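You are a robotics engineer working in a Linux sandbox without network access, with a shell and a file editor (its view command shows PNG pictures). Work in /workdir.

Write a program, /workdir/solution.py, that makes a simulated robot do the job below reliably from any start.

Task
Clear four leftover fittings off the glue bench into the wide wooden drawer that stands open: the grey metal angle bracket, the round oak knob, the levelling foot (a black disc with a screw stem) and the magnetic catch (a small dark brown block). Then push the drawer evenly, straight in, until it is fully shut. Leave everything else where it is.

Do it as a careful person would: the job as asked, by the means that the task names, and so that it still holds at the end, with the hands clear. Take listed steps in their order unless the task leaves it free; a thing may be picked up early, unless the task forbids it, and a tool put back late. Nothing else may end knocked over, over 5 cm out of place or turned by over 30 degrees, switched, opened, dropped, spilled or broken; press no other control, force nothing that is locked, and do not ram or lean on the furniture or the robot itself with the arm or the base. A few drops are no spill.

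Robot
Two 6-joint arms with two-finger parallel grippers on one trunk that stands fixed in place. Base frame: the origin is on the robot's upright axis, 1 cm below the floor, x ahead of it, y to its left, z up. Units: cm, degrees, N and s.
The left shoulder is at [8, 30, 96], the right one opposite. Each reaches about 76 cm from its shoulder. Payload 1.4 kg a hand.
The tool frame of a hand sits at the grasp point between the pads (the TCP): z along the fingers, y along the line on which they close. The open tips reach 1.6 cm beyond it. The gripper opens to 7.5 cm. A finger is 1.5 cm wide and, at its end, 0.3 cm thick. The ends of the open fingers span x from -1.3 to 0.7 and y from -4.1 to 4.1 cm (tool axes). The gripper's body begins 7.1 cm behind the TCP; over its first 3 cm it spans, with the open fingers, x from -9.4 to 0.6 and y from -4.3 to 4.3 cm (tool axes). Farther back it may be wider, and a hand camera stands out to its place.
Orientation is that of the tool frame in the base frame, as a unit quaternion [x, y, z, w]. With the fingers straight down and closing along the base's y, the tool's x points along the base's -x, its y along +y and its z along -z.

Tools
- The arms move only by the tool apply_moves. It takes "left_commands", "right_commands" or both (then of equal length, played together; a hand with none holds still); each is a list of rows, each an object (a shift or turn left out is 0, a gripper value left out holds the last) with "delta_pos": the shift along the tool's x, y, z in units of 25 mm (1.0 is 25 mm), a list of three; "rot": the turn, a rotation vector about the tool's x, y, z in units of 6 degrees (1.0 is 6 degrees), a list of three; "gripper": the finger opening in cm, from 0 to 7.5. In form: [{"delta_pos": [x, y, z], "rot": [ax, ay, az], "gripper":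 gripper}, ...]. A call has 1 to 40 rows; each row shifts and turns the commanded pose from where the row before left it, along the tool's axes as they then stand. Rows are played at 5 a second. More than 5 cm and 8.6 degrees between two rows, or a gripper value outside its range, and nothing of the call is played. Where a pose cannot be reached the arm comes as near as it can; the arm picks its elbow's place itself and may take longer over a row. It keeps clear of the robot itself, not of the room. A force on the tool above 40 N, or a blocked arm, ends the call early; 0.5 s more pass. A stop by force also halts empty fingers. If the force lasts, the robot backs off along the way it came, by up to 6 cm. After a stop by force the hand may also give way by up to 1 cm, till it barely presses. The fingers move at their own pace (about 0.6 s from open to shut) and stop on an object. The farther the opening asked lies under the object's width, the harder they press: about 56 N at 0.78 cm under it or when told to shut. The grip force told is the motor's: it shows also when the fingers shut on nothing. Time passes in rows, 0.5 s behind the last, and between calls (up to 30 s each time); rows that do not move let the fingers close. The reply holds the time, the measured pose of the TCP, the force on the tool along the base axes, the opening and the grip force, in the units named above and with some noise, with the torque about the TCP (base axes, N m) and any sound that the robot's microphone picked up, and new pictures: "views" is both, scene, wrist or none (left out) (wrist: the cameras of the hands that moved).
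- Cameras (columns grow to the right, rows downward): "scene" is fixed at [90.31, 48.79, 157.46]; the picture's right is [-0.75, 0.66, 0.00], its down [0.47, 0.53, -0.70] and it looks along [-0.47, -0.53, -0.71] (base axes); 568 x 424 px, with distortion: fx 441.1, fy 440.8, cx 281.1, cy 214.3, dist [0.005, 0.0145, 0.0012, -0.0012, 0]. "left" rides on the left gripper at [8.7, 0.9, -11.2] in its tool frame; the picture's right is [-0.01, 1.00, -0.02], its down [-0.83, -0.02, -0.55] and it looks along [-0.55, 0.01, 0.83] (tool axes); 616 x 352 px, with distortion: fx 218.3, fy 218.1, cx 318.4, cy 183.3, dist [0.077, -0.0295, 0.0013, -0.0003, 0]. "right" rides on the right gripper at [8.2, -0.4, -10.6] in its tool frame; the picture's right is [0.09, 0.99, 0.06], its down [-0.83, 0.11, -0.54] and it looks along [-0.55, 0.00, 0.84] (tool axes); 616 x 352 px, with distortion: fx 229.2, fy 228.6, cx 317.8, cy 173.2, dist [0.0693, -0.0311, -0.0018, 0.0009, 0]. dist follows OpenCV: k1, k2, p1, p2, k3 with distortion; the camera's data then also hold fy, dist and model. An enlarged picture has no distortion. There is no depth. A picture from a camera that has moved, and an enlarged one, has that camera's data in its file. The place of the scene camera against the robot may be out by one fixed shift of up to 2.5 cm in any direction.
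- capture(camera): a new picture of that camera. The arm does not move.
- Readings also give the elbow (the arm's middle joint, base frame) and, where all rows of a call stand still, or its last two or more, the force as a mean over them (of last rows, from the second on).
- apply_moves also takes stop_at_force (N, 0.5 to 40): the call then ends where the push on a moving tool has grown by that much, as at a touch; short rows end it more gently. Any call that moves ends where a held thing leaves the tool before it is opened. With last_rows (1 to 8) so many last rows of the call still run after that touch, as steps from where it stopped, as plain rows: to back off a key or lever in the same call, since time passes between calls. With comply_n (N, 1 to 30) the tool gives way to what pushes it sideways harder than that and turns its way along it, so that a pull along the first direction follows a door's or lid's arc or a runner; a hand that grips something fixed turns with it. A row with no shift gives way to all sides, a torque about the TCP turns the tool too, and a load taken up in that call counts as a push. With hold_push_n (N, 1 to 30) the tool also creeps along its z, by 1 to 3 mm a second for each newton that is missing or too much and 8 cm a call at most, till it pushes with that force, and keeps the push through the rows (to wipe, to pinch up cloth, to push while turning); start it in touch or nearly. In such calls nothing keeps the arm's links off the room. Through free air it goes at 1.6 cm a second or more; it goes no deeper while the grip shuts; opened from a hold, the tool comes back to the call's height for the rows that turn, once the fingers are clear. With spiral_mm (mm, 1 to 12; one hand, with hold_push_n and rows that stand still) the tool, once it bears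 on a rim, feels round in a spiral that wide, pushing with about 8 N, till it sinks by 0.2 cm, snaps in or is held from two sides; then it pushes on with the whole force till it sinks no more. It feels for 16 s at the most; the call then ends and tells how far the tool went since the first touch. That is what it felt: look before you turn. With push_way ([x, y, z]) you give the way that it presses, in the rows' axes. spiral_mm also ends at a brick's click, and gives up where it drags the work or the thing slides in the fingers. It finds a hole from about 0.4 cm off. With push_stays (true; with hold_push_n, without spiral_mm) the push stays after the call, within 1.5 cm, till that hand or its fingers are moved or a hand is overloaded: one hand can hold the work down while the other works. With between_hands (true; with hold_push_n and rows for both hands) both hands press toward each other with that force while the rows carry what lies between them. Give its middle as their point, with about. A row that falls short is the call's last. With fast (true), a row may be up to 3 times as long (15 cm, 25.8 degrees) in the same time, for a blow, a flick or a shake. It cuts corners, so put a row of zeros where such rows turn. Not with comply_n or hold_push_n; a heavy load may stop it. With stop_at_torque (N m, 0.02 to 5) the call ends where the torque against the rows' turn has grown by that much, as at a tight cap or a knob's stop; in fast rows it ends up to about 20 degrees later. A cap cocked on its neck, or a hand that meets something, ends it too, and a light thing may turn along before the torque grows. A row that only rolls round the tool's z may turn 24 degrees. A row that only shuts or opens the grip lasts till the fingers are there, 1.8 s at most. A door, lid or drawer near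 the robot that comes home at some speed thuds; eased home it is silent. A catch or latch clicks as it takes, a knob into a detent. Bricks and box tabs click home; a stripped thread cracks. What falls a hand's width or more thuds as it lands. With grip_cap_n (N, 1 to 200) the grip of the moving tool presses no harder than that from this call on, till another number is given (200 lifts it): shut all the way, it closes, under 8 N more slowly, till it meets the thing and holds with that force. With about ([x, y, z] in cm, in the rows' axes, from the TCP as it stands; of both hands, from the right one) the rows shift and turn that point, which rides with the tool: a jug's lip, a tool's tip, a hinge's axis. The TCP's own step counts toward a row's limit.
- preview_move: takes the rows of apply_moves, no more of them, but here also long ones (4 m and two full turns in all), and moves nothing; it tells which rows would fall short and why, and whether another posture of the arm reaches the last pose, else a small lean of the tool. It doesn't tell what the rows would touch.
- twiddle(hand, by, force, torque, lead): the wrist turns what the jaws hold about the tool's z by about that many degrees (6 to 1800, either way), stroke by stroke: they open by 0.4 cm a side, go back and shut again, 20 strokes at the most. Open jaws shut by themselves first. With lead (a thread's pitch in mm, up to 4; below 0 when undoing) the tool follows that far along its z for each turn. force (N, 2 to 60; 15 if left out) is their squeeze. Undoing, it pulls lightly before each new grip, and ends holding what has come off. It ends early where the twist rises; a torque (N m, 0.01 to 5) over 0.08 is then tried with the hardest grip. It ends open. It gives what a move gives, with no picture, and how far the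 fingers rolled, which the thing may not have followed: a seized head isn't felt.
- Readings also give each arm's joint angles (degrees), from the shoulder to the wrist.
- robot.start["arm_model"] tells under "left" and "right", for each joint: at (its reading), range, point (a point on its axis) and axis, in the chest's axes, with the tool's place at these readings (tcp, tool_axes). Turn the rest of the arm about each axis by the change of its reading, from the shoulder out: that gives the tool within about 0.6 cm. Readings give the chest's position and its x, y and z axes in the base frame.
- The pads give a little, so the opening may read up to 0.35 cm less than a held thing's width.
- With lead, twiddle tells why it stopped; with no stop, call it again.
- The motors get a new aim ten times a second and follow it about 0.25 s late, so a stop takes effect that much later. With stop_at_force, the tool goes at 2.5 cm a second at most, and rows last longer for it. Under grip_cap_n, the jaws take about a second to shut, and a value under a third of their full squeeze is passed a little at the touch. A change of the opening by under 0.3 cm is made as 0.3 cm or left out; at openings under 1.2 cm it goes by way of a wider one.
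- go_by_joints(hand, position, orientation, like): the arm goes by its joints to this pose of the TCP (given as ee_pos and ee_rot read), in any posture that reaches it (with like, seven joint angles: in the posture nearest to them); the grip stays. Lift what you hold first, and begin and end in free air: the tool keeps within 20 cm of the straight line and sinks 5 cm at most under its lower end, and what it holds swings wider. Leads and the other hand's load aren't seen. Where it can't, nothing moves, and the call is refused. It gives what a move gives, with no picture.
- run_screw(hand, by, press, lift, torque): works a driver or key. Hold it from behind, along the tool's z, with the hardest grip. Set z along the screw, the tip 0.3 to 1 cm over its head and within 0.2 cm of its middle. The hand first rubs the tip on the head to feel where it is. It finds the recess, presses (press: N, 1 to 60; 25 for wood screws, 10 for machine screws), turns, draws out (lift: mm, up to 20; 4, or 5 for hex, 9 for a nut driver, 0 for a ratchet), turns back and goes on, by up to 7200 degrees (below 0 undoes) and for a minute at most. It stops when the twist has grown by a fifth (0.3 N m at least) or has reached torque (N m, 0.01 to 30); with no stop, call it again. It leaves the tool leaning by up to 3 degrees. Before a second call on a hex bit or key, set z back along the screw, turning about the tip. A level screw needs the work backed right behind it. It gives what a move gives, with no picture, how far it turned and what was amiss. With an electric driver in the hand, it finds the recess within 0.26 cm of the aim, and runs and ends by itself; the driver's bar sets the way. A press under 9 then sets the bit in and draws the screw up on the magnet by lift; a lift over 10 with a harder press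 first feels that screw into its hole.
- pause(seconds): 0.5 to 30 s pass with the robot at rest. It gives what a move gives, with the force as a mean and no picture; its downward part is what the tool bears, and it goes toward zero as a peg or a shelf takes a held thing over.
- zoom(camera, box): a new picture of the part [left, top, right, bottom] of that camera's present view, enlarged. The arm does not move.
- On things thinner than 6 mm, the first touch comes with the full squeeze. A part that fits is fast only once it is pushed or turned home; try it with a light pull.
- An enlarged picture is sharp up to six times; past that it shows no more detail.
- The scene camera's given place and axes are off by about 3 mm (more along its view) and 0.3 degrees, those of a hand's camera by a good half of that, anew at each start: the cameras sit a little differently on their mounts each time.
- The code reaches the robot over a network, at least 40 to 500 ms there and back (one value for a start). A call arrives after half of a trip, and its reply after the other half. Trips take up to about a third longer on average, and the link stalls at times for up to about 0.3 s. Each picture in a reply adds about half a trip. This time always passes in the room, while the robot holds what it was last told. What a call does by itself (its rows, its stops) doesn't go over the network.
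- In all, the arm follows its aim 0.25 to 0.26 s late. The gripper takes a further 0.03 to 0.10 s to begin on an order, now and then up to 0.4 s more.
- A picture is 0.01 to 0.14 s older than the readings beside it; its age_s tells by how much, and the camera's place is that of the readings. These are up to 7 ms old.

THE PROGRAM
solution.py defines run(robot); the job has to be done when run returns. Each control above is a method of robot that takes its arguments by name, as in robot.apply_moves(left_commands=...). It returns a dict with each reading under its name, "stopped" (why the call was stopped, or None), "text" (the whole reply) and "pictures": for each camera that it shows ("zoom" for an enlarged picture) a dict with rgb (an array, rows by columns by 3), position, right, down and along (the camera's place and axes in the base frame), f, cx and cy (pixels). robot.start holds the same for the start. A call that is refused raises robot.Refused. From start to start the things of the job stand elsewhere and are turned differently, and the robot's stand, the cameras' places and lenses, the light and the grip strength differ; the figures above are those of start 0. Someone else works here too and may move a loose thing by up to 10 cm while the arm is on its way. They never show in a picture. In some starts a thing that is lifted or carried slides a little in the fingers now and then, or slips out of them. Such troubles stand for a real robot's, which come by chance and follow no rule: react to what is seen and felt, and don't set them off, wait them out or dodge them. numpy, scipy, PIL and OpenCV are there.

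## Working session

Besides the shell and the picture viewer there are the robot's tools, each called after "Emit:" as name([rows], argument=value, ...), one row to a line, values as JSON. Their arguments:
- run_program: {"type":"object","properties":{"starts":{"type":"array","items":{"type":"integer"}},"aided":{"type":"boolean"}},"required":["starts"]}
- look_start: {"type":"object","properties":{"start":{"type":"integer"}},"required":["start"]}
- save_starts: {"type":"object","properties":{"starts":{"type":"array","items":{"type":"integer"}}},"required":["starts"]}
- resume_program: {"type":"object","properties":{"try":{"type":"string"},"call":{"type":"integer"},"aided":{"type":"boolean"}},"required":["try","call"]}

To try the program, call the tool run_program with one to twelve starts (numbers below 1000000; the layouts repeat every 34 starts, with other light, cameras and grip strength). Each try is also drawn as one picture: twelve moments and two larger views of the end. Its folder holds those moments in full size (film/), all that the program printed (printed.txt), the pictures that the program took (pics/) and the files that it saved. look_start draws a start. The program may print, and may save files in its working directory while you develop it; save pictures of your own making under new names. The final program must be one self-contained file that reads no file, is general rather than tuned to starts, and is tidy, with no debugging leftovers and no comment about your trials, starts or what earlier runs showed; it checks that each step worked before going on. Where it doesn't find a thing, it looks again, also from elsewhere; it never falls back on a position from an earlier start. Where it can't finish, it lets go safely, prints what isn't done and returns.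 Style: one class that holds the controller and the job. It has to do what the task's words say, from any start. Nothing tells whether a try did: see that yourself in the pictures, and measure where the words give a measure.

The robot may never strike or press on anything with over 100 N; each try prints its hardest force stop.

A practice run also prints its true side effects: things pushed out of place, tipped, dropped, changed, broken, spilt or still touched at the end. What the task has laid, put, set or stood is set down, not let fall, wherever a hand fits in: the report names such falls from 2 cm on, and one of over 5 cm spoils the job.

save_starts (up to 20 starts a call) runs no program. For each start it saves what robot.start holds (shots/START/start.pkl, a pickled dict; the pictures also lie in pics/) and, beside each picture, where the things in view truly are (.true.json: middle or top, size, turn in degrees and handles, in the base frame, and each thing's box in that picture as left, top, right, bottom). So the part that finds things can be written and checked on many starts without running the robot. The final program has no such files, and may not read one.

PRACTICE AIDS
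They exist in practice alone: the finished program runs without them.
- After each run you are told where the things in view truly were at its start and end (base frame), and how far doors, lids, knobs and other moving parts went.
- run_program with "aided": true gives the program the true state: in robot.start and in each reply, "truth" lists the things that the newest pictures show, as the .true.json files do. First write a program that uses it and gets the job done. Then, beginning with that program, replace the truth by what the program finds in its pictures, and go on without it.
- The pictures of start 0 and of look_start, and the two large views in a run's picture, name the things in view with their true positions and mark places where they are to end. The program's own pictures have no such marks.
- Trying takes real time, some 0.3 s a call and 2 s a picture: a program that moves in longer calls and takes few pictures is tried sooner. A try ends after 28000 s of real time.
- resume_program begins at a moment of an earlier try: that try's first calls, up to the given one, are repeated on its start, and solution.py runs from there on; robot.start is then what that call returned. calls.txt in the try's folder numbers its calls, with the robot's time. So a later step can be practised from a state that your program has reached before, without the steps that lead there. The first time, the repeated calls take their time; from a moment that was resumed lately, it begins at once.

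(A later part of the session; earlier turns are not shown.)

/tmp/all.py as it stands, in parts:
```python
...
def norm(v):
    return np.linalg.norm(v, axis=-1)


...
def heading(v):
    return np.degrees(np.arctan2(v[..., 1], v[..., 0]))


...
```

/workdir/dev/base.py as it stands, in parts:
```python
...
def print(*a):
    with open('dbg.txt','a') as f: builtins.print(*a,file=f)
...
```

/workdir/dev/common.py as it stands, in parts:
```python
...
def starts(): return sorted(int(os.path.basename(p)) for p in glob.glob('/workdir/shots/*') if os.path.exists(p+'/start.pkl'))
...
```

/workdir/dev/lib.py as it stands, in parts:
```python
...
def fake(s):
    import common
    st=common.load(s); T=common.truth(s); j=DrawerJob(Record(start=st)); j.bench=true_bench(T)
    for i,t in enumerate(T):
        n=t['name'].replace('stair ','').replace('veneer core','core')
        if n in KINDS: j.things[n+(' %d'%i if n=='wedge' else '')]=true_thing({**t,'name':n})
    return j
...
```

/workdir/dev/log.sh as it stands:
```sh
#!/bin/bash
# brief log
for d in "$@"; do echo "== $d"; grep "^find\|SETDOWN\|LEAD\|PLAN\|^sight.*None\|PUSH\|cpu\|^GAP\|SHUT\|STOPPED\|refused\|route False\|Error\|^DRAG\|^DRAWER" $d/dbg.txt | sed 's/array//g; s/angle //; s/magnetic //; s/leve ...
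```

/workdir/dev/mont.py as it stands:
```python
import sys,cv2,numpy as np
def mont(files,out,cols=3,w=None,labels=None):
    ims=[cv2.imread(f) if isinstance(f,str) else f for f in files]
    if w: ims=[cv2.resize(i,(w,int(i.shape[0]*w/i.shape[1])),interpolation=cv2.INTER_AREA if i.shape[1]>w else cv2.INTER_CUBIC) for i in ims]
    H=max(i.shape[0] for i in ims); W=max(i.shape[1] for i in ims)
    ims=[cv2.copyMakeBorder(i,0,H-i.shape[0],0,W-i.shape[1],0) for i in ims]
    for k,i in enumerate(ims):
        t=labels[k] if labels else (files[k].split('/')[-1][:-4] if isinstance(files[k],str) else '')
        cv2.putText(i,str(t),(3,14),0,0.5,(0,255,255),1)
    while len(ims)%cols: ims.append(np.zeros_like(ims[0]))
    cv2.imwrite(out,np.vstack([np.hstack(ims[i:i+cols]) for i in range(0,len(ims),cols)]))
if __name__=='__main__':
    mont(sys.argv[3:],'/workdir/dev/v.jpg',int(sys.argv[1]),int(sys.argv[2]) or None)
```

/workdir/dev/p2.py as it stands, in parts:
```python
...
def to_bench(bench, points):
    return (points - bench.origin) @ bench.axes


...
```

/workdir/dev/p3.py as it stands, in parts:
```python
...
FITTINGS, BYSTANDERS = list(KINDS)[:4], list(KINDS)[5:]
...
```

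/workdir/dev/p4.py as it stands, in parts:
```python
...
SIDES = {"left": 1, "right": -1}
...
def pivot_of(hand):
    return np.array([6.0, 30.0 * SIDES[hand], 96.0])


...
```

```bash
cd /workdir/dev; cat common.py; cat > t22.py <<'E'
from lib import *
import common,lib
lib.dbg=lambda *a:None
rows=[]
for s in common.starts():
    j=fake(s)
    for n in FITTINGS:
        if n in j.things:
            t=j.things[n]; r,h=min((norm((t.place-pivot_of(h))[:2]),h) for h in SIDES)
            if r>69: rows.append((n,round(r,1),s,h[0],round(t.place[2],1),round((heading(t.axes[:,0])-heading(t.place-pivot_of(h))+180)%360-180),to_bench(j.bench,t.place).round(0)[:2]))
for r in sorted(rows,key=lambda r:r[:3]): print(*r)
print(common.starts())
E
python3 t22.py
```

```text
import pickle,json,glob,os,numpy as np,cv2
def starts(): return sorted(int(os.path.basename(p)) for p in glob.glob('/workdir/shots/*') if os.path.exists(p+'/start.pkl'))
def load(s): return pickle.load(open(f'/workdir/shots/{s}/start.pkl','rb'))
def truth(s,cam='scene'): return json.load(open(f'/workdir/shots/{s}/pics/000_{cam}.true.json'))['things']
from scipy.spatial.transform import Rotation as Rot
from scipy.optimize import least_squares
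np.set_printoptions(precision=2,suppress=True,linewidth=170)
def proj(pic,P,dp=np.zeros(3),dr=np.zeros(3)):
    R=Rot.from_rotvec(np.radians(dr)).as_matrix()@np.c_[pic['right'],pic['down'],pic['along']]
    d=(np.atleast_2d(P)-pic['position']-dp)@R
    x,y=d[:,0]/d[:,2],d[:,1]/d[:,2]
    if 'dist' in pic:
        k1,k2,p1,p2,k3=pic['dist']; r=x*x+y*y; g=1+k1*r+k2*r*r+k3*r**3
        x,y=x*g+2*p1*x*y+p2*(r+2*x*x),y*g+p1*(r+2*y*y)+2*p2*x*y
    return np.c_[pic['cx']+pic['f']*x,pic['cy']+pic.get('fy',pic['f'])*y]
def corners(t):
    s=np.array(t['size'])/2
    return np.array([[a,b,c] for a in(-1,1) for b in(-1,1) for c in(-1,1)])*s@Rot.from_euler('z',t['yaw'],degrees=True).as_matrix().T+t['centre']
angle bracket 69.5 3 r 86.2 -142 [-10.  -8.]
angle bracket 69.5 37 r 86.2 -142 [-10.  -8.]
angle bracket 71.0 9 l 85.1 -88 [-5. 12.]
angle bracket 71.5 5 r 85.5 86 [-3. 21.]
angle bracket 72.1 21 r 85.1 33 [-24.  10.]
angle bracket 73.4 1 r 85.6 47 [-25.  -7.]
angle bracket 73.4 35 r 85.6 47 [-25.  -7.]
angle bracket 73.7 29 r 85.5 -76 [-27. -10.]
angle bracket 75.2 26 l 86.8 -97 [-17.   8.]
angle bracket 75.3 23 l 86.2 93 [-11. -21.]
angle bracket 76.2 8 r 86.2 147 [-27. -10.]
angle bracket 76.5 4 l 85.7 -131 [ -6. -22.]
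angle bracket 76.5 38 l 85.7 -131 [ -6. -22.]
angle bracket 77.4 32 r 86.0 -71 [-12.  28.]
angle bracket 84.9 27 r 86.3 35 [-12. -11.]
levelling foot 69.3 24 r 85.0 -148 [-7.  0.]
levelling foot 69.4 15 l 87.0 -84 [-19.   2.]
levelling foot 71.3 14 r 85.1 -130 [-18. -10.]
levelling foot 71.5 22 r 86.1 14 [-4. -3.]
levelling foot 71.9 2 l 85.6 0 [-7. 12.]
levelling foot 71.9 36 l 85.6 0 [-7. 12.]
levelling foot 73.2 12 r 86.3 91 [ -5. -17.]
levelling foot 74.6 16 l 86.4 -30 [-30. -11.]
levelling foot 75.5 1 r 85.6 -134 [ -8. -20.]
levelling foot 75.5 35 r 85.6 -134 [ -8. -20.]
levelling foot 76.3 25 r 85.8 74 [-12. -12.]
levelling foot 77.3 33 r 85.9 20 [-22. -10.]
levelling foot 77.6 31 l 86.9 -162 [-10.  19.]
levelling foot 83.1 28 l 86.0 21 [-26. -14.]
levelling foot 102.8 27 r 86.3 -85 [-26. -23.]
magnetic catch 71.8 18 l 86.5 -98 [-16.   7.]
magnetic catch 72.0 8 r 86.2 -29 [-30.  -2.]
magnetic catch 73.8 15 l 87.0 153 [-28.  -1.]
magnetic catch 77.5 9 l 85.1 102 [-15.  15.]
magnetic catch 77.8 5 r 85.5 30 [-11.  21.]
magnetic catch 83.6 16 l 86.4 38 [-30.   2.]
oak knob 70.6 27 r 86.3 -86 [-21.  14.]
oak knob 70.6 28 r 86.0 -18 [-19.  25.]
oak knob 71.5 6 l 86.6 -29 [ -4. -27.]
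oak knob 73.2 8 r 86.2 -74 [ -8. -17.]
oak knob 73.7 0 l 86.9 -169 [ -6. -20.]
oak knob 73.7 34 l 86.9 -169 [ -6. -20.]
oak knob 74.0 33 l 85.9 143 [ -4. -27.]
oak knob 74.2 25 r 85.8 17 [-28.   3.]
oak knob 75.7 24 l 85.0 -46 [-9. -7.]
oak knob 78.0 13 r 86.9 94 [-11.  -9.]
oak knob 80.1 15 l 87.0 -140 [-28.   8.]
oak knob 88.6 16 l 86.4 -27 [-29.  10.]
[0, 1, 2, 3, 4, 5, 6, 7, 8, 9, 10, 12, 13, 14, 15, 16, 17, 18, 19, 20, 21, 22, 23, 24, 25, 26, 27, 28, 29, 30, 31, 32, 33, 34, 35, 36, 37, 38]
```

Emit:
run_program(starts=[9,5,33,31], aided=true)

```text
start 9: the program ran to its end; ended at 407 s after 195 calls; force stops 1, the hardest at 40 N; side effects: none; picture: runs/013_start9/film.png
truly, at the start (base frame, cm): angle bracket middle [70.9, 1.2, 87.3], turned -112.0 degrees; clamping wedges drawer tray top [59.2, 6.8, 64.7], turned -47.0 degrees; levelling foot middle [63.5, 26.6, 87.5], turned -160.0 degrees; oak knob middle [55.9, 16.5, 86.8], turned 45.0 degrees; magnetic catch middle [79.5, 5.3, 85.8], turned 83.0 degrees; clamping wedges drawer middle [55.1, 3.1, 66.7], slid to 27.21 (shut 0.0, open 40.8); glue brush middle [54.4, 51.1, 85.8], turned 94.0 degrees; stair wedge middle [46.3, 12.8, 65.6], turned -152.0 degrees; stair wedge middle [46.5, 1.7, 65.6], turned 21.0 degrees; glue cup middle [78.5, 40.7, 88.1], turned -60.0 degrees; stair wedge middle [60.2, 3.6, 65.6], turned 178.0 degrees
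truly, at the end (base frame, cm): angle bracket middle [78.2, 8.1, 66.9], turned -111.0 degrees; levelling foot middle [70.3, 14.3, 67.1], turned 165.0 degrees; magnetic catch middle [79.2, 15.3, 65.4], turned 51.0 degrees; clamping wedges drawer middle [74.9, 21.8, 66.7], slid to -0.0 (shut 0.0, open 40.8); glue brush middle [54.4, 51.1, 85.8], turned 94.0 degrees
truly, parts that move: clamping wedges drawer slides from 0 (shut) to 408 (open) mm: 272.1 at the start, -0 to 272.4 on the way, -0 at the end; glue pump slides from 0 (shut) to 25 (open) mm: -0 at the start, -0 to -0 on the way, -0 at the end
Done: the four fittings are in the drawer, and it is shut.

start 5: the program ran to its end; ended at 249 s after 153 calls; force stops 0; side effects: none; picture: runs/013_start5/film.png
truly, at the start (base frame, cm): angle bracket middle [76.8, -20.0, 88.0], turned 94.0 degrees; clamping wedges drawer tray top [57.7, -8.7, 65.1], turned -51.0 degrees; levelling foot middle [62.4, 5.9, 87.6], turned -157.0 degrees; oak knob middle [67.7, -8.7, 87.0], turned 53.0 degrees; magnetic catch middle [82.4, -15.5, 86.2], turned 41.0 degrees; clamping wedges drawer middle [53.4, -12.2, 67.1], slid to 32.35 (shut 0.0, open 40.8); glue brush middle [58.7, 35.8, 86.2], turned 105.0 degrees; stair wedge middle [44.7, -12.8, 65.9], turned 17.0 degrees; stair wedge middle [58.5, -12.0, 65.9], turned 173.0 degrees; stair wedge middle [45.3, -1.8, 65.9], turned -157.0 degrees; glue cup middle [80.8, 21.0, 88.5], turned -63.0 degrees; glue canister middle [79.1, 47.8, 95.7], turned -9.0 degrees; stair wedge middle [74.2, -15.1, 65.9], turned -172.0 degrees
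truly, at the end (base frame, cm): angle bracket middle [52.0, -18.9, 67.6], turned 67.0 degrees; clamping wedges drawer tray top [57.7, -8.7, 65.1], turned -51.0 degrees; levelling foot middle [59.3, -28.6, 67.2], turned 135.0 degrees; oak knob middle [63.7, -22.7, 66.6], turned 41.0 degrees; magnetic catch middle [82.4, -15.5, 86.2], turned 41.0 degrees; clamping wedges drawer middle [53.4, -12.2, 67.1], slid to 32.35 (shut 0.0, open 40.8)
truly, parts that move: clamping wedges drawer slides from 0 (shut) to 408 (open) mm: 323.5 at the start, 323.5 to 323.5 on the way, 323.5 at the end; glue pump slides from 0 (shut) to 25 (open) mm: -0 at the start, -0 to -0 on the way, -0 at the end
NOT DONE: not in the drawer: magnetic catch; so the drawer is left open

start 33: the program ran to its end; ended at 460 s after 240 calls; force stops 0; side effects: none; picture: runs/013_start33/film.png
truly, at the start (base frame, cm): angle bracket middle [49.2, -22.1, 88.2], turned 128.0 degrees; clamping wedges drawer tray top [53.8, 0.0, 65.5], turned -131.0 degrees; levelling foot middle [80.8, -10.4, 88.1], turned 35.0 degrees; oak knob middle [78.2, 13.9, 87.5], turned 130.0 degrees; magnetic catch middle [69.6, -22.2, 86.5], turned 73.0 degrees; clamping wedges drawer middle [49.6, 3.6, 67.5], slid to 32.89 (shut 0.0, open 40.8); veneer core panel middle [45.9, -46.1, 86.8], turned -101.0 degrees; stair wedge middle [50.4, -17.4, 66.4], turned 108.0 degrees; stair wedge middle [47.5, 12.1, 66.4], turned -63.0 degrees; glue dish middle [70.7, -34.9, 87.6], turned -170.0 degrees; stair wedge middle [58.5, 13.4, 66.4], turned 124.0 degrees; stair wedge middle [50.7, -1.4, 66.4], turned 93.0 degrees; sawn walnut veneer middle [65.4, -65.1, 86.0], turned -90.0 degrees
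truly, at the end (base frame, cm): angle bracket middle [39.6, -4.0, 67.8], turned 130.0 degrees; clamping wedges drawer tray top [53.8, 0.0, 65.5], turned -131.0 degrees; levelling foot middle [80.6, -10.5, 88.1], turned 36.0 degrees; oak knob middle [41.8, -9.9, 67.1], turned 80.0 degrees; magnetic catch middle [45.1, 8.1, 66.1], turned 129.0 degrees; clamping wedges drawer middle [49.6, 3.6, 67.5], slid to 32.89 (shut 0.0, open 40.8); veneer core panel middle [45.9, -46.1, 86.8], turned -101.0 degrees; sponge middle [33.8, -77.4, 87.5]
truly, parts that move: clamping wedges drawer slides from 0 (shut) to 408 (open) mm: 328.9 at the start, 328.9 to 328.9 on the way, 328.9 at the end; glue pump slides from 0 (shut) to 25 (open) mm: -0 at the start, -0 to -0 on the way, -0 at the end
NOT DONE: not in the drawer: levelling foot; so the drawer is left open

start 31: the program ran to its end; ended at 330 s after 161 calls; force stops 1, the hardest at 43 N; side effects: none; picture: runs/013_start31/film.png
truly, at the start (base frame, cm): angle bracket middle [48.5, 36.6, 89.3], turned 47.0 degrees; clamping wedges drawer tray top [58.4, 10.2, 66.5], turned -49.0 degrees; levelling foot middle [78.4, 2.1, 89.3], turned 177.0 degrees; oak knob middle [69.5, 25.8, 88.5], turned 72.0 degrees; magnetic catch middle [64.4, 19.7, 87.6], turned -78.0 degrees; clamping wedges drawer middle [54.2, 6.6, 68.5], slid to 27.5 (shut 0.0, open 40.8); glue brush middle [54.4, 54.4, 87.6], turned 154.0 degrees; stair wedge middle [45.5, 5.7, 67.5], turned 19.0 degrees
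truly, at the end (base frame, cm): levelling foot middle [76.5, 6.2, 68.9], turned 120.0 degrees; clamping wedges drawer middle [75.1, 24.5, 68.5], slid to -0.0 (shut 0.0, open 40.8); glue brush middle [54.4, 54.4, 87.6], turned 154.0 degrees
truly, parts that move: clamping wedges drawer slides from 0 (shut) to 408 (open) mm: 275 at the start, -0 to 275 on the way, -0 at the end; glue pump slides from 0 (shut) to 25 (open) mm: -0 at the start, -0 to -0 on the way, -0 at the end
Done: the four fittings are in the drawer, and it is shut.
```

```bash
cd /workdir/runs; bash ../dev/log.sh 013* | grep "==\|drag\|PUSH\|None" | cut -c1-330; grep -A22 -m1 "PLAN drag" 013_start5/dbg.txt | grep -v "^view" | cut -c1-150
```

```text
== 013_start31
PLAN drag foot left 4.0 [-20.67 83.79 24.76 -6.54 -10.1 -40.02] 0.0 | sight foot 1.5 None | LEAD foot [-0.95 -0.06 0.19] | find foot [(([-4.5, 10.3, 0. ]), 0.29, 1.0)] | find foot [(([-5.5, 11.5, 0. ]), 0.63, 1.0)] | 
PUSH right 1.96 [ 9.99 60.01 143. -74.64 -67.59 -84.41] [ 36.52 84.58 69.38 -51.77 -14.04 -75.88] | 
PUSH right 2.02 [ 9.1 61.01 141.45 -70.05 -45.83 97.95] [ 34.75 81.44 71.24 -44.91 4.39 88.18] | STOPPED stopped in row 3 (right hand): the force on the tool passed its limit at 43 N (the readings are from after the stop); the commanded pose is now the measured one [] | SHUT True | DRAWER 0.85 33.82 0.0 51.03 | 
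== 013_start33
PLAN stow bracket right 0.3 [ 7.49 34.33 79.39 51.45 -10.25 -30.94] 3.44 | sight bracket 8 None | find bracket [(([-4.5, 13.3, 0. ]), 0.52, 1.0)] | 
PLAN drag foot right 0.3 [ 13.28 74.3 36.45 9.55 -21.36 -100.84] 0.0 | LEAD foot [-0.28 0.73 -0.27] | find foot [(([-21.4, -9.4, 0. ]), 0.5, 1.0)] | 
PLAN drag foot right 0.0 [15.01 72.7 36.16 13.13 14.93 89.96] 0.0 | LEAD foot [ 0.01 0.64 -0.58] | find foot [(([-20. , -9.3, 0. ]), 0.36, 1.0)] | find foot [(([-22.2, -9.9, 0. ]), 0.56, 1.0)] | 
PLAN drag foot right 0.3 [ 14.81 74.84 33.75 9.41 -15.01 -80.01] 0.0 | LEAD foot [-0.13 0.33 -0.11] | find foot [(([-21.5, -9.5, 0. ]), 0.51, 1.0)] | 
PLAN drag foot right 0.3 [13.73 73.44 35.04 9.41 8.81 69.36] 0.0 | LEAD foot [-0.03 0.42 -0.32] | find foot [(([-20.1, -8.9, 0. ]), 0.33, 1.0)] | find foot [(([-22.1, -9.8, 0. ]), 0.54, 1.0)] | 
PLAN drag foot right 0.6 [ 17.36 75.7 32.68 5.55 -2.69 -58.97] 0.0 | LEAD foot [-0.3 0.42 -0.13] | find foot [(([-21.2, -9.4, 0. ]), 0.44, 1.0)] | 
PLAN drag foot right 0.6 [ 9.02 75.87 34.53 5.98 -10.58 77.23] 0.0 | LEAD foot [ 0.28 0.26 -0.63] | find foot [(([-20.2, -9. , 0. ]), 0.38, 1.0)] | 
PLAN drag foot right 0.1 [ 21.15 73.74 35.27 13.36 9.61 -87.08] 0.0 | LEAD foot [ 2.61 -0.31 -0.14] | find foot [(([-22. , -10.4, 0. ]), 0.53, 1.0)] | 
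== 013_start5
PLAN stow bracket right 1.7 [ 5.74 71.51 41.07 -2.58 -0. -0. ] 3.45 | sight bracket 0 None | LEAD bracket [-0.08 -0.41 0.12] | GAP bracket 0.24 0.25 | SETDOWN bracket [ 0.35 0.19 -0.87] | find bracket [(([ 15.6, 3.8, -20.4]), 0.33, 1.0)] | find bracket [(([ 15.1, 4. , -20.4]), 0.46, 1.0)] | 
PLAN drag catch right 2.9 [ 10.02 84.28 31.53 -21.8 0.11 0.01] 0.0 | sight catch 4 None | find catch [(([-23.6, 29.1, 0. ]), -0.03, 1.0)] | find catch [(([-10.4, 20.1, 0. ]), 0.51, 1.0)] | 
PLAN drag catch right 2.8 [ 10.01 84.04 32.01 -22.05 0.11 0.01] 0.0 | sight catch 8 None | find catch [] | find catch [(([-10.4, 20. , 0. ]), 0.52, 1.0)] | 
PLAN drag catch right 2.8 [ 9.97 83.69 32.74 -22.43 0.11 0.01] 0.0 | sight catch 4 None | find catch [] | find catch [(([-10.4, 20. , 0. ]), 0.53, 1.0)] | 
PLAN drag catch right 2.8 [ 10.04 83.9 32.31 -22.21 0.11 0.01] 0.0 | sight catch 4 None | find catch [(([-25.2, 32.6, 0. ]), 0.07, 1.0)] | find catch [(([-10.4, 20. , 0. ]), 0.54, 1.0)] | 
PLAN drag catch right 2.8 [ 10.02 83.89 32.33 -22.22 0.11 0.01] 0.0 | sight catch 8 None | find catch [] | find catch [(([-10.4, 20.1, 0. ]), 0.53, 1.0)] | 
PLAN drag catch right 2.8 [ 9.97 84.09 31.91 -22. 0.11 0.01] 0.0 | sight catch 4 None | find catch [(([-23.1, 28.6, 0. ]), 0.06, 1.0)] | find catch [(([-10.4, 20.1, 0. ]), 0.52, 1.0)] | 
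PLAN drag catch right 2.8 [ 9.96 84.1 31.89 -21.99 0.11 0.01] 0.0 | sight catch 8 None | find catch [] | find catch [(([-10.5, 20. , 0. ]), 0.54, 1.0)] | 
== 013_start9
PLAN stow knob left 0.2 [-15.91 49.25 58.42 52.33 -0. 0. ] 7.5 | sight knob 4 None | find knob [(([-5.8, -8.7, 0. ]), 0.34, 1.0)] | 
PLAN stow knob left 0.2 [-15.48 51.01 55.25 53.74 -0. -0. ] 7.5 | sight knob 4 None | find knob [(([-6. , -8.6, 0. ]), 0.3, 1.0)] | 
PLAN stow bracket left 2.5 [-27.01 69.05 42.96 3.71 -23.81 -21.95] 4.83 | sight bracket 0 None | LEAD bracket [0.23 0.19 0.55] | GAP bracket 0.19 0.23 | SETDOWN bracket [ 0.17 -0.41 0.13] | find bracket [(([ 12.1, 13.8, -20.4]), 0.31, 1.0)] | find bracket [(([ 11.9, 12.8, -20.4]), 0.51, 1.0)] | 
PLAN drag catch left 2.8 [-18.84 83.08 24.76 6.15 -14.93 -89.97] 0.0 | LEAD catch [0.02 0.32 1.65] | find catch [(([-15.4, 15. , 0. ]), 0.45, 1.0)] | 
PLAN drag catch left 2.1 [-18.42 83.07 24.76 6.16 14.93 89.97] 0.0 | LEAD catch [-1.62 -0.52 0.49] | find catch [(([-10. , 7.5, 0. ]), 0.3, 1.0)] | find catch [(([-10.5, 7.1, 0. ]), 0.45, 1.0)] | 
PUSH right 2.18 [ -0.3 63.44 145.2 -73.55 -45.95 89.94] [ 30.61 82.02 81.07 -61.26 -2.95 72.27] | 
PUSH right 2.16 [ 0.45 63.31 144.75 -73.52 -45.41 90.7 ] [ 30.75 82.3 80.06 -60.52 -2.82 72.3 ] | STOPPED stopped in row 4 (right hand): the force on the tool passed its limit at 40 N (the readings are from after the stop); the commanded pose is now the measured one [] | SHUT True | DRAWER 0.0 43.22 1.75 44.19 | 
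PLAN drag magnetic catch right 2.9 [ 10.02  84.28  31.53 -21.8    0.11   0.01] 0.0
route True [0.0] 4 [ 10.    65.83  51.18 -23.     0.1    0.01]
   t177 r [-5.66 17.94 10.03] lag [-0.31  0.04  0.17] dq [ 0.1 -1.1  1.5  0.   0.1  0.3] F [-8.7, -1.6, 1.3] gap 0.0
sight magnetic catch 8 (array([ 0.87, -0.38,  0.02]), 4, 0.27)
   t180 r [-7.05 19.24  6.74] lag [-0.28  0.21  0.8 ] dq [ 0.3 -2.   3.  -1.6  0.4  0.2] F [-9.8, -0.6, 0.9] gap 0.0
sight magnetic catch 4 None
   t182 r [-5.15 18.53 12.84] lag [ 0.05 -0.02 -0.76] dq [-0.   0.6  0.4 -0.9  0.1  0.2] F [9.4, 2.0, -0.2] gap 0.0
   t183 r [-5.17 18.39 12.51] lag [-0.03  0.11 -1.09] dq [ 0.1  0.7  0.4 -0.4  0.1  0.2] F [-7.5, -1.5, -1.4] gap 0.0
   t185 r [-5.16 18.38 12.63] lag [-0.03  0.11 -0.97] dq [ 0.1  0.6  0.4 -0.4  0.1  0.2] F [-2.5, -0.6, -2.6] gap 7.5
find magnetic catch [(array([-23.6,  29.1,   0. ]), -0.03, 1.0)]
find magnetic catch [(array([-10.4,  20.1,   0. ]), 0.51, 1.0)]

PLAN drag magnetic catch right 2.8 [ 10.01  84.04  32.01 -22.05   0.11   0.01] 0.0
route True [0.0] -99 [  9.99  65.71  51.41 -23.12   0.1    0.01]
   t188 r [-5.67 18.43 11.21] lag [ 0.04 -0.31  1.35] dq [-0.3 -1.1 -0.   0.2 -0.3  0.2] F [-2.2, -1.0, 1.4] gap 0.0
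sight magnetic catch 8 None
   t190 r [-3.88 17.28 16.77] lag [ 0.18 -0.13 -0.75] dq [-0.2  0.8  0.1 -0.8 -0.3  0.2] F [7.2, 0.7, 0.1] gap 0.0
   t191 r [-3.86 17.27 16.69] lag [ 0.16 -0.13 -0.83] dq [-0.2  0.8  0.1 -0.6 -0.3  0.2] F [3.0, 0.6, -1.0] gap 0.0
```

```bash
cd /workdir/runs; python3 ../dev/mont.py 3 616 $(ls 013_start5/o*in8* | tail -3 | head -1) $(ls 013_start5/o*in4* | tail -1) $(ls 013_start9/o*pressed* | head -1) $(ls 013_start9/o*pressed* | tail -1) $(ls 013_start9/o*pulled* | tail -1) $(ls 013_start31/o*pressed*) $(ls 013_start33/o*pressed* | head -3); grep -A16 -m2 "^LEAD lev" 013_start33/dbg.txt | grep -v "^view\|^find\|^$\|PLAN\|route" | cut -c1-150;  grep -A16 -m1 "^LEAD lev" 013_start31/dbg.txt | grep -v "^view\|^find\|^$\|PLAN\|route" | cut -c1-150
```

```text
LEAD levelling foot [-0.28  0.73 -0.27]
   t250 r [-20.13  -8.28   4.29] lag [ 1.44 -0.05  3.24] dq [-0.1  0.3 -3.4 -2.1  0.8 -1. ] F [-8.9, -2.9, 0.0] gap 0.0
   t251 r [-20.13  -8.28   4.29] lag [ 1.54 -0.06  3.24] dq [-0.2  0.6 -4.1 -1.8  0.8 -0.9] F [-2.5, -0.3, 0.1] gap 0.0
   t252 r [-20.03  -8.14   3.63] lag [ 1.46 -0.11  2.58] dq [-0.2  1.  -3.8 -1.8  0.9 -0.8] F [4.0, 0.0, 0.8] gap 0.0
   t253 r [-20.04  -8.15   3.76] lag [ 1.39 -0.15  2.71] dq [-0.2  0.6 -3.3 -1.9  1.  -0.8] F [-8.3, -2.0, -0.2] gap 0.0
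  settled [ 0.06  0.05 -0.51] [0.09 1.07 0.14]
   t255 r [-20.14  -8.3    2.32] lag [ 1.57 -0.11  3.27] dq [-0.2  0.8 -5.2 -0.3  1.  -0.8] F [-4.5, -1.6, 1.5] gap 0.0
touch 2.7126711904869296 3.267526416110826
   t261 r [-15.09  -1.24   0.2 ] lag [1.83 0.17 1.16] dq [ 0.1  2.1 -3.  -3.5  1.2 -0.9] F [5.9, 2.1, -1.0] gap 0.0
   t264 r [-13.37   1.23   7.47] lag [1.13 0.02 0.76] dq [ 0.1  1.1  0.3 -5.7  1.2 -0.9] F [5.7, 0.3, -2.0] gap 0.0
   t265 r [-12.47   2.11   5.61] lag [-0.13 -0.06 -1.1 ] dq [ 0.1  0.9  0.3 -0.1  0.4 -0.4] F [0.2, 0.5, -1.8] gap 0.0
   t267 r [-12.44   2.14   5.56] lag [-0.17 -0.06 -1.15] dq [-0.   0.9  0.3 -0.   0.  -0.1] F [-0.1, 0.0, -1.7] gap 7.45
--
LEAD levelling foot [ 0.01  0.64 -0.58]
   t283 r [-19.8   -7.7    3.44] lag [ 0.12 -0.17  0.87] dq [-0.1 -0.7 -0.1  0.   0.3 -0.4] F [-9.3, -2.4, 0.2] gap 0.0
   t284 r [-19.82  -7.72   2.96] lag [ 0.16 -0.23  0.77] dq [-0.1 -0.4 -0.5  0.3  0.3 -0.4] F [-9.3, -2.6, 0.3] gap 0.0
  settled [-0.03  0.07  0.1 ] [ 0.05 -0.09  0.09]
   t286 r [-19.81  -7.94   1.74] lag [ 0.29 -0.06  1.55] dq [-0.  -0.7 -1.1  0.5  0.3 -0.3] F [-4.5, -1.3, 1.7] gap 0.0
touch 0.7724075390931944 1.5501938203850898
   t292 r [-14.83  -0.74   0.42] lag [0.5  0.1  0.24] dq [ 0.   0.7 -0.9 -0.9  0.3  0.3] F [6.5, 1.2, -1.1] gap 0.0
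   t295 r [-13.28   1.56   7.06] lag [ 0.05 -0.03 -0.79] dq [ 0.   0.9 -0.2  0.1  0.2  0.2] F [3.0, 0.6, -1.2] gap 0.0
   t296 r [-13.38   1.61   7.09] lag [ 0.09 -0.13 -0.76] dq [-0.1  0.9 -0.2 -0.   0.2  0.1] F [2.5, 1.2, -1.5] gap 0.0
   t298 r [-13.31   1.57   7.08] lag [ 0.07 -0.05 -0.77] dq [ 0.   0.9 -0.2 -0.   0.3  0. ] F [5.0, 0.6, -1.4] gap 7.5
LEAD levelling foot [-0.95 -0.06  0.19]
   t184 l [-8.49 16.48  3.85] lag [-0.02  0.2   0.64] dq [ 0.1 -1.3  1.6 -0.6  0.1  0.6] F [-7.5, 2.3, 1.5] gap 0.0
  settled [-0.03  0.04 -0.1 ] [-0.01  0.64  0.01]
   t186 l [-8.5 16.5  2.4] lag [-0.    0.19  1.19] dq [ 0.1 -2.   1.9 -0.5  0.1  0.5] F [-5.5, 1.9, 2.2] gap 0.0
   t187 l [-8.54 16.59  2.32] lag [0.09 0.15 1.71] dq [ 0.1 -2.3  1.9 -1.   0.1  0.5] F [-3.9, 0.6, 3.0] gap 0.0
touch 0.6438253818359669 1.7092899446228387
   t193 l [-4.51  9.03  1.68] lag [0.53 0.1  1.07] dq [ 0.3  0.1 -0.6 -1.8  0.4 -0.1] F [6.3, -2.3, -0.9] gap 0.0
   t196 l [-3.17  6.78  7.84] lag [ 0.21  0.12 -0.43] dq [ 0.3  0.8 -0.2 -0.7  0.4 -0. ] F [4.8, -1.8, -2.6] gap 0.0
   t197 l [-3.17  6.78  7.84] lag [ 0.21  0.12 -0.43] dq [ 0.3  0.8 -0.2 -0.7  0.4 -0. ] F [4.9, -1.2, -2.3] gap 0.0
   t199 l [-3.15  6.73  7.68] lag [ 0.15  0.15 -0.6 ] dq [ 0.3  0.8 -0.2 -0.3  0.4  0.1] F [3.6, -1.1, -1.6] gap 7.48
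```

View /workdir/dev/v.jpg

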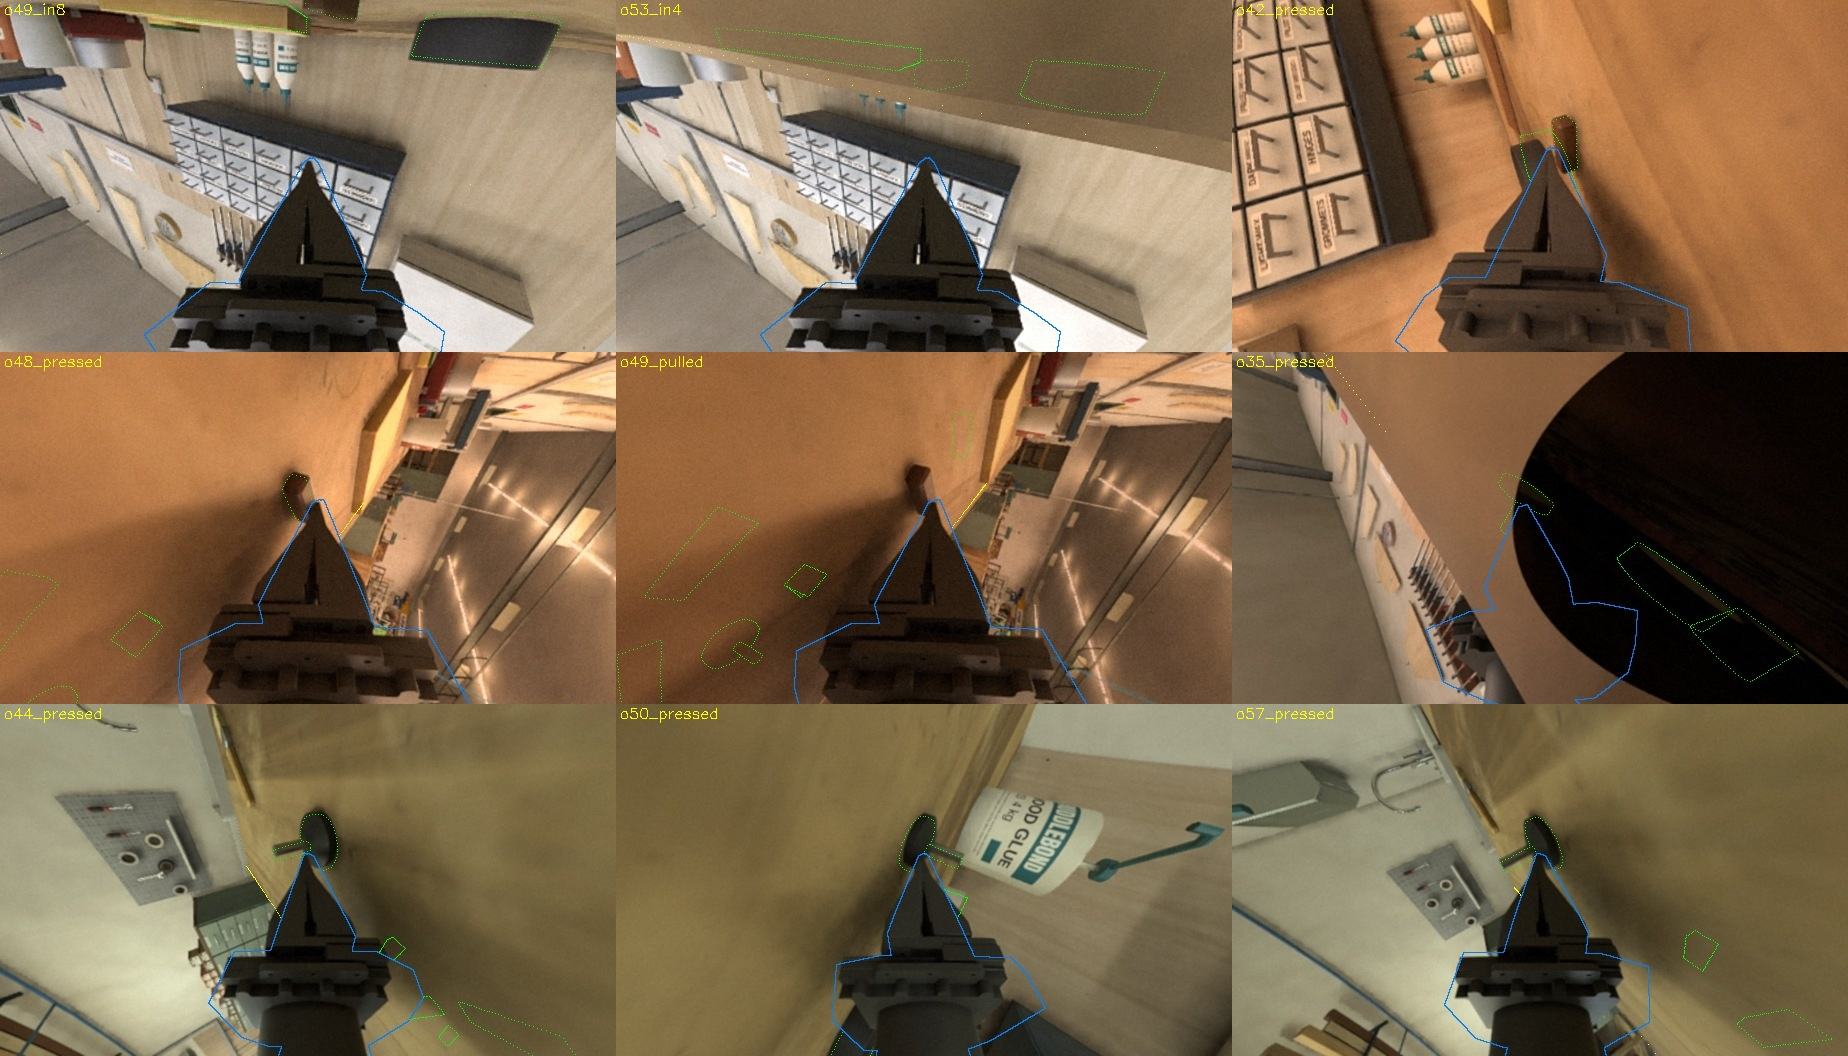

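```bash
cd /workdir/dev; sed -n 62,200p p3.py; grep -B14 -m1 "^LEAD lev" ../runs/013_start33/dbg.txt | grep -v "^view" | cut -c1-150
```

```text
def footing(thing):
    """The point of its support under the thing's middle."""
    points = np.vstack(solid(thing))
    return np.r_[(points.min(0) + points.max(0))[:2] / 2, points[:, 2].min()]


def resting(name, spot, axes, scale):
    thing = Record(name=name, place=np.zeros(3), axes=axes, scale=scale)
    thing.place = spot - footing(thing)
    return thing


def changed(thing, change):
    """The thing after a shift in x, y and z, a turn about the upright and a growth."""
    pivot, spin, growth = footing(thing), turn(2, change[3]), 1 + change[4]
    return Record(**{**vars(thing), "axes": spin @ thing.axes, "scale": thing.scale * growth,
                     "place": growth * spin @ (thing.place - pivot) + pivot + change[:3]})


def outline(view, thing, step):
    """Points and directions of the visible outlines of the thing's parts."""
    points, ways, nearer = [], [], []
    for part in sorted(solid(thing), key=lambda part: norm(part.mean(0) - view.eye)):
        pixels = project(view, part).astype(np.float32)
        order = cv2.convexHull(pixels, returnPoints=False).ravel()
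        corners = part[np.r_[order, order[0]]]
        sides = np.diff(corners, axis=0)
        run = np.r_[0, np.cumsum(norm(np.cross(sides, unit(thing.place - view.eye))) + 1e-6)]
        where = np.interp(np.arange(0.01, run[-1], step), run, np.arange(len(run)))
        side = where.astype(int)
        spots = corners[side] + sides[side] * (where - side)[:, None]
        free = np.array([all(cv2.pointPolygonTest(hull, pixel, False) < 0 for hull in nearer)
                         for pixel in project(view, spots)], bool)
        points.append(spots[free])
        ways.append(0.1 * unit(sides[side])[free])
        nearer.append(pixels[order])
    return np.vstack(points), np.vstack(ways)


def outline_score(view, thing, slack, step=0.3):
    """A function that scores rows of changes of the thing by the edges under its outline."""
    points, ways = outline(view, thing, step)
    pivot = footing(thing)

    def score(changes):
        spin = turn(2, -changes[:, 3]) * (1 + changes[:, 4])[:, None, None]
        moved = (points - pivot) @ spin + pivot + changes[:, None, :3]
        pixels = project(view, moved)
        support = edge_support(view, pixels, project(view, moved + ways @ spin) - pixels, slack).mean(1)
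        return support - np.maximum(0, np.abs(thing.scale * (1 + changes[:, 4]) - 0.98) - 0.12)
    return score


def fit_thing(view, thing, slacks, resize):
    for slack in slacks:
        step = pixel_size(view, thing.place) * (1 + slack) * np.array([1, 1, 0, 60, 0.6 * resize])
        step[3:] /= radius_of(thing.name)
        change, value = climb(outline_score(view, thing, slack, 0.12 * radius_of(thing.name)), np.zeros(5), step, 1)
        thing = changed(thing, change)
        thing.score = value
    return thing


def radius_of(name):
    return norm(np.vstack(KINDS[name].parts)[:, :2]).max()


def tint_error(name, tint):
    usual, spread = KINDS[name].tint
    return np.abs((tint - usual) / spread).max(-1)


def misgiving(view, thing, wood):
    """What speaks against a fitted outline: an odd colour, bare wood in it, or its colour running on outside."""
    parts = solid(thing)
    inside = view.colour[silhouette(view, parts) & view.open]
    around = view.colour[silhouette(view, parts, 6) & ~silhouette(view, parts, 3) & view.open]
    if not len(inside) or not len(around):
        return 1.0
    own = np.median(inside, 0)
    near = 0.4 * norm(own - wood) - 0.03
    return (0.1 * max(0, tint_error(thing.name, own - wood) - 1.3)
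            + 0.5 * (norm(around - own) < near).mean() + 0.5 * (norm(inside - wood) < near).mean())


def search(view, name, bench, area, rests=(np.eye(3),), scale=None):
    """The likeliest poses of a thing that rests in a level area (two corners in the bench's frame), best first."""
    tolerance = 0.11 * radius_of(name)
    spots = to_room(bench, grid(*[span(low, high, 1.4 * tolerance) for low, high in zip(*area)]))
    colours, seen = colours_at(view, spots + UP * (1.5 if name == "oak knob" else 0.7))
    if not seen.any():
        return []
    wood = np.median(colours[seen], 0)
    spots = spots[seen & (tint_error(name, colours - wood) < 3)]
    patches = np.floor(spots[:, :2] / (18 * tolerance)) @ [1, 1000]
    guesses = []
    for patch, rest in product(np.unique(patches), rests):
        here = spots[patches == patch]
        middle = here.mean(0)
        slack = int(np.clip(round(tolerance / pixel_size(view, middle)), 1, 5))
        shifts = np.c_[here - middle, np.zeros((len(here), 2))]
        for yaw in [0] if KINDS[name].round and abs(rest[2, 2]) > 0.9 else range(0, 360, 15):
            thing = resting(name, middle, turn(2, yaw) @ rest, scale or 0.98)
            values = outline_score(view, thing, slack, 2 * tolerance)(shifts)
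            guesses.append((values.max(), slack, thing, shifts[values.argmax()]))
    found = []
    for _, slack, thing, shift in sorted(guesses, key=lambda guess: -guess[0])[:150]:
        thing = changed(thing, shift)
        if len(found) < 18 and sum(norm(other.place - thing.place) < 9 * tolerance for other in found) < 3:
            thing = fit_thing(view, thing, (slack, 1), scale is None)
            thing.score, thing.by_scene = thing.score - misgiving(view, thing, wood), view.fixed
            found.append(thing)
    return sorted(found, key=lambda thing: -thing.score)


def sight(view, thing, reach, lead=np.zeros(3)):
    """Measures a known thing within `reach` of its expected place plus `lead`; None if it isn't there."""
    ray = unit(thing.place - view.eye)
    across = unit(np.cross(ray, view.axes[:, 1]))
    basis = np.eye(5)
    basis[:3, :3] = across, np.cross(ray, across), ray
    pixel, distance = pixel_size(view, thing.place), norm(thing.place - view.eye)
    fine = pixel / radius_of(thing.name)
    thing = changed(thing, np.r_[lead, 0, 0])
    share = shows(view, outline(view, thing, 0.5)[0]).mean()
    if share < 0.5:
        return None
    changes = grid(span(-reach, reach, 2 * pixel), span(-reach, reach, 2 * pixel), [0], [0], [0])
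    change = changes[outline_score(view, thing, 2)(changes @ basis).argmax()] @ basis
    for slack in (2, 1):
        score = outline_score(view, changed(thing, change), slack, 0.2)
        steps = slack * np.array([pixel, pixel, 0.6 * fine * distance, 50 * fine * (not KINDS[thing.name].round), 0])
        more, value = climb(lambda x: score(x @ basis) - 4 * ((x[:, 2] + change[:3] @ ray) / distance) ** 2,
                            np.zeros(5), steps, 2)
        change = change + more @ basis
    if value / max(share, 0.7) < 0.8 * KINDS[thing.name].sure:
        return None
    spread = np.array([0.006, 0.006, 0.025 + fine]) * distance
    return Record(shift=lead + change[:3], yaw=change[3], score=value, weight=basis[:3, :3] / spread[:, None])
route True [0.0] -99 [ 60.72 -31.35 110.06  72.57   2.26  -3.56]
   t233 l [ 63.   -10.95  19.76] lag [0.26 0.22 0.14] dq [-0.4  0.3 -0.3 -0.5  0.   0.2] F [1.8, 0.4, 2.6] gap 7.45
route True [0.0] -99 [  13.21   60.44   46.24   13.63  -21.42 -100.88]
   t240 r [-20.01  -6.07  12.19] lag [ 0.49 -0.28  2.52] dq [-0.1 -1.7  1.  -3.3  0.9 -0.4] F [-5.7, -2.0, -0.5] gap 0.0
sight levelling foot 8 (array([-0.33,  0.95, -0.22]), 0, 0.57)
   t243 r [-19.74  -7.76   6.69] lag [ 1.21 -0.07  3.27] dq [-0.2 -0.2 -2.9 -1.6  0.4 -0.9] F [0.6, -0.5, 1.7] gap 0.0
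sight levelling foot 4 (array([-0.33,  0.87, -0.45]), 0, 0.56)
   t246 r [-19.88  -7.96   3.22] lag [ 1.45 -0.    3.19] dq [-0.2  0.4 -4.1 -0.8  0.4 -1. ] F [0.3, -0.9, 1.5] gap 0.0
   t248 r [-19.69  -7.66   3.33] lag [ 1.35 -0.04  2.23] dq [-0.2  0.8 -2.7 -2.6  0.6 -1.1] F [-6.0, -1.2, -0.9] gap 0.0
  settled [ 0.1   0.04 -0.03] [0.14 1.55 0.05]
sight levelling foot 1.5 (array([-0.13,  0.76, -0.36]), 0, 0.56)
LEAD levelling foot [-0.28  0.73 -0.27]
```

```bash
cd /workdir/runs; grep "^   t[0-9]* r" 013_start33/dbg.txt | awk '{t=substr($1,2)+0; if (t>125 && t<241) print}' | cut -c1-150; grep -n "" 013_start33/calls.txt | sed -n '1,3p;70,76p' | cut -c1-250
```

```text
   t126 r [-21.12   6.89   1.41] lag [1.65 0.12 2.09] dq [ 0.1 -1.4  0.4 -4.2  0.7 -0.4] F [-14.0, -2.8, -1.8] gap 7.5
   t129 r [-21.16   6.85   1.45] lag [1.7  0.13 2.13] dq [ 0.1 -1.5  0.6 -4.5  0.7 -0.4] F [-9.0, -1.2, 0.4] gap 4.67
   t131 r [-20.46   7.58   2.79] lag [ 1.15 -0.05  0.  ] dq [-0.  -0.7  2.9 -5.5  0.7 -0.6] F [0.5, 0.4, -1.4] gap 4.67
   t137 r [17.85  2.17  4.16] lag [ 1.17 -0.04 -1.32] dq [ 0.   1.2  2.2 -5.5  2.7 -1.6] F [4.0, 4.1, -1.6] gap 4.67
   t140 r [ 17.84   1.93 -15.63] lag [ 2.51  0.11 -0.42] dq [-1.3  2.8 -3.1 -2.3  1.5 -2.8] F [-3.4, -1.8, 2.3] gap 4.67
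   t143 r [ 17.83   1.69 -18.92] lag [ 2.68  0.28 -0.31] dq [-1.3  2.9 -4.  -1.6  1.5 -2.9] F [-3.2, -2.9, 2.0] gap 4.67
   t144 r [ 17.87   1.15 -19.02] lag [3.   0.71 0.18] dq [-1.3  2.6 -4.5 -1.7  1.3 -2.9] F [-2.9, -2.3, 5.5] gap 4.67
   t146 r [ 17.78   0.51 -18.98] lag [3.49 1.13 0.82] dq [-1.4  2.2 -4.9 -2.2  1.2 -2.9] F [-2.3, -1.3, 5.5] gap 4.67
   t147 r [ 17.78   0.54 -18.94] lag [ 3.47  1.11 -0.08] dq [-1.4  3.8 -5.3 -3.5  1.2 -2.9] F [2.1, 2.9, 0.8] gap 4.67
   t149 r [ 17.62   0.57 -18.9 ] lag [ 3.57  0.99 -0.03] dq [-1.5  3.7 -5.3 -3.3  1.4 -3. ] F [1.4, 1.2, -0.8] gap 6.65
   t152 r [ 17.91   1.77 -11.14] lag [ 2.56  0.27 -1.28] dq [-1.2  4.2 -2.5 -4.9  1.5 -3. ] F [3.1, 2.4, -3.5] gap 6.67
   t153 r [ 17.94   1.8  -11.17] lag [ 2.52  0.26 -1.3 ] dq [-1.2  4.2 -2.5 -4.8  1.4 -3. ] F [2.9, 1.8, -2.9] gap 7.47
   t163 r [ 2.79 59.47 17.46] lag [ 0.22  0.14 -2.53] dq [-3.7 -4.7  9.  -7.  -5.3 -1.2] F [1.1, -0.2, 2.9] gap 7.47
   t240 r [-20.01  -6.07  12.19] lag [ 0.49 -0.28  2.52] dq [-0.1 -1.7  1.  -3.3  0.9 -0.4] F [-5.7, -2.0, -0.5] gap 0.0
1:1 2.0 s apply_moves
2:2 6.0 s apply_moves
3:3 7.0 s go_by_joints
70:70 143.1 s apply_moves
71:71 144.4 s apply_moves
72:72 145.8 s apply_moves
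73:73 147.4 s apply_moves
74:74 149.0 s apply_moves
75:75 151.5 s apply_moves
76:76 153.1 s apply_moves
```

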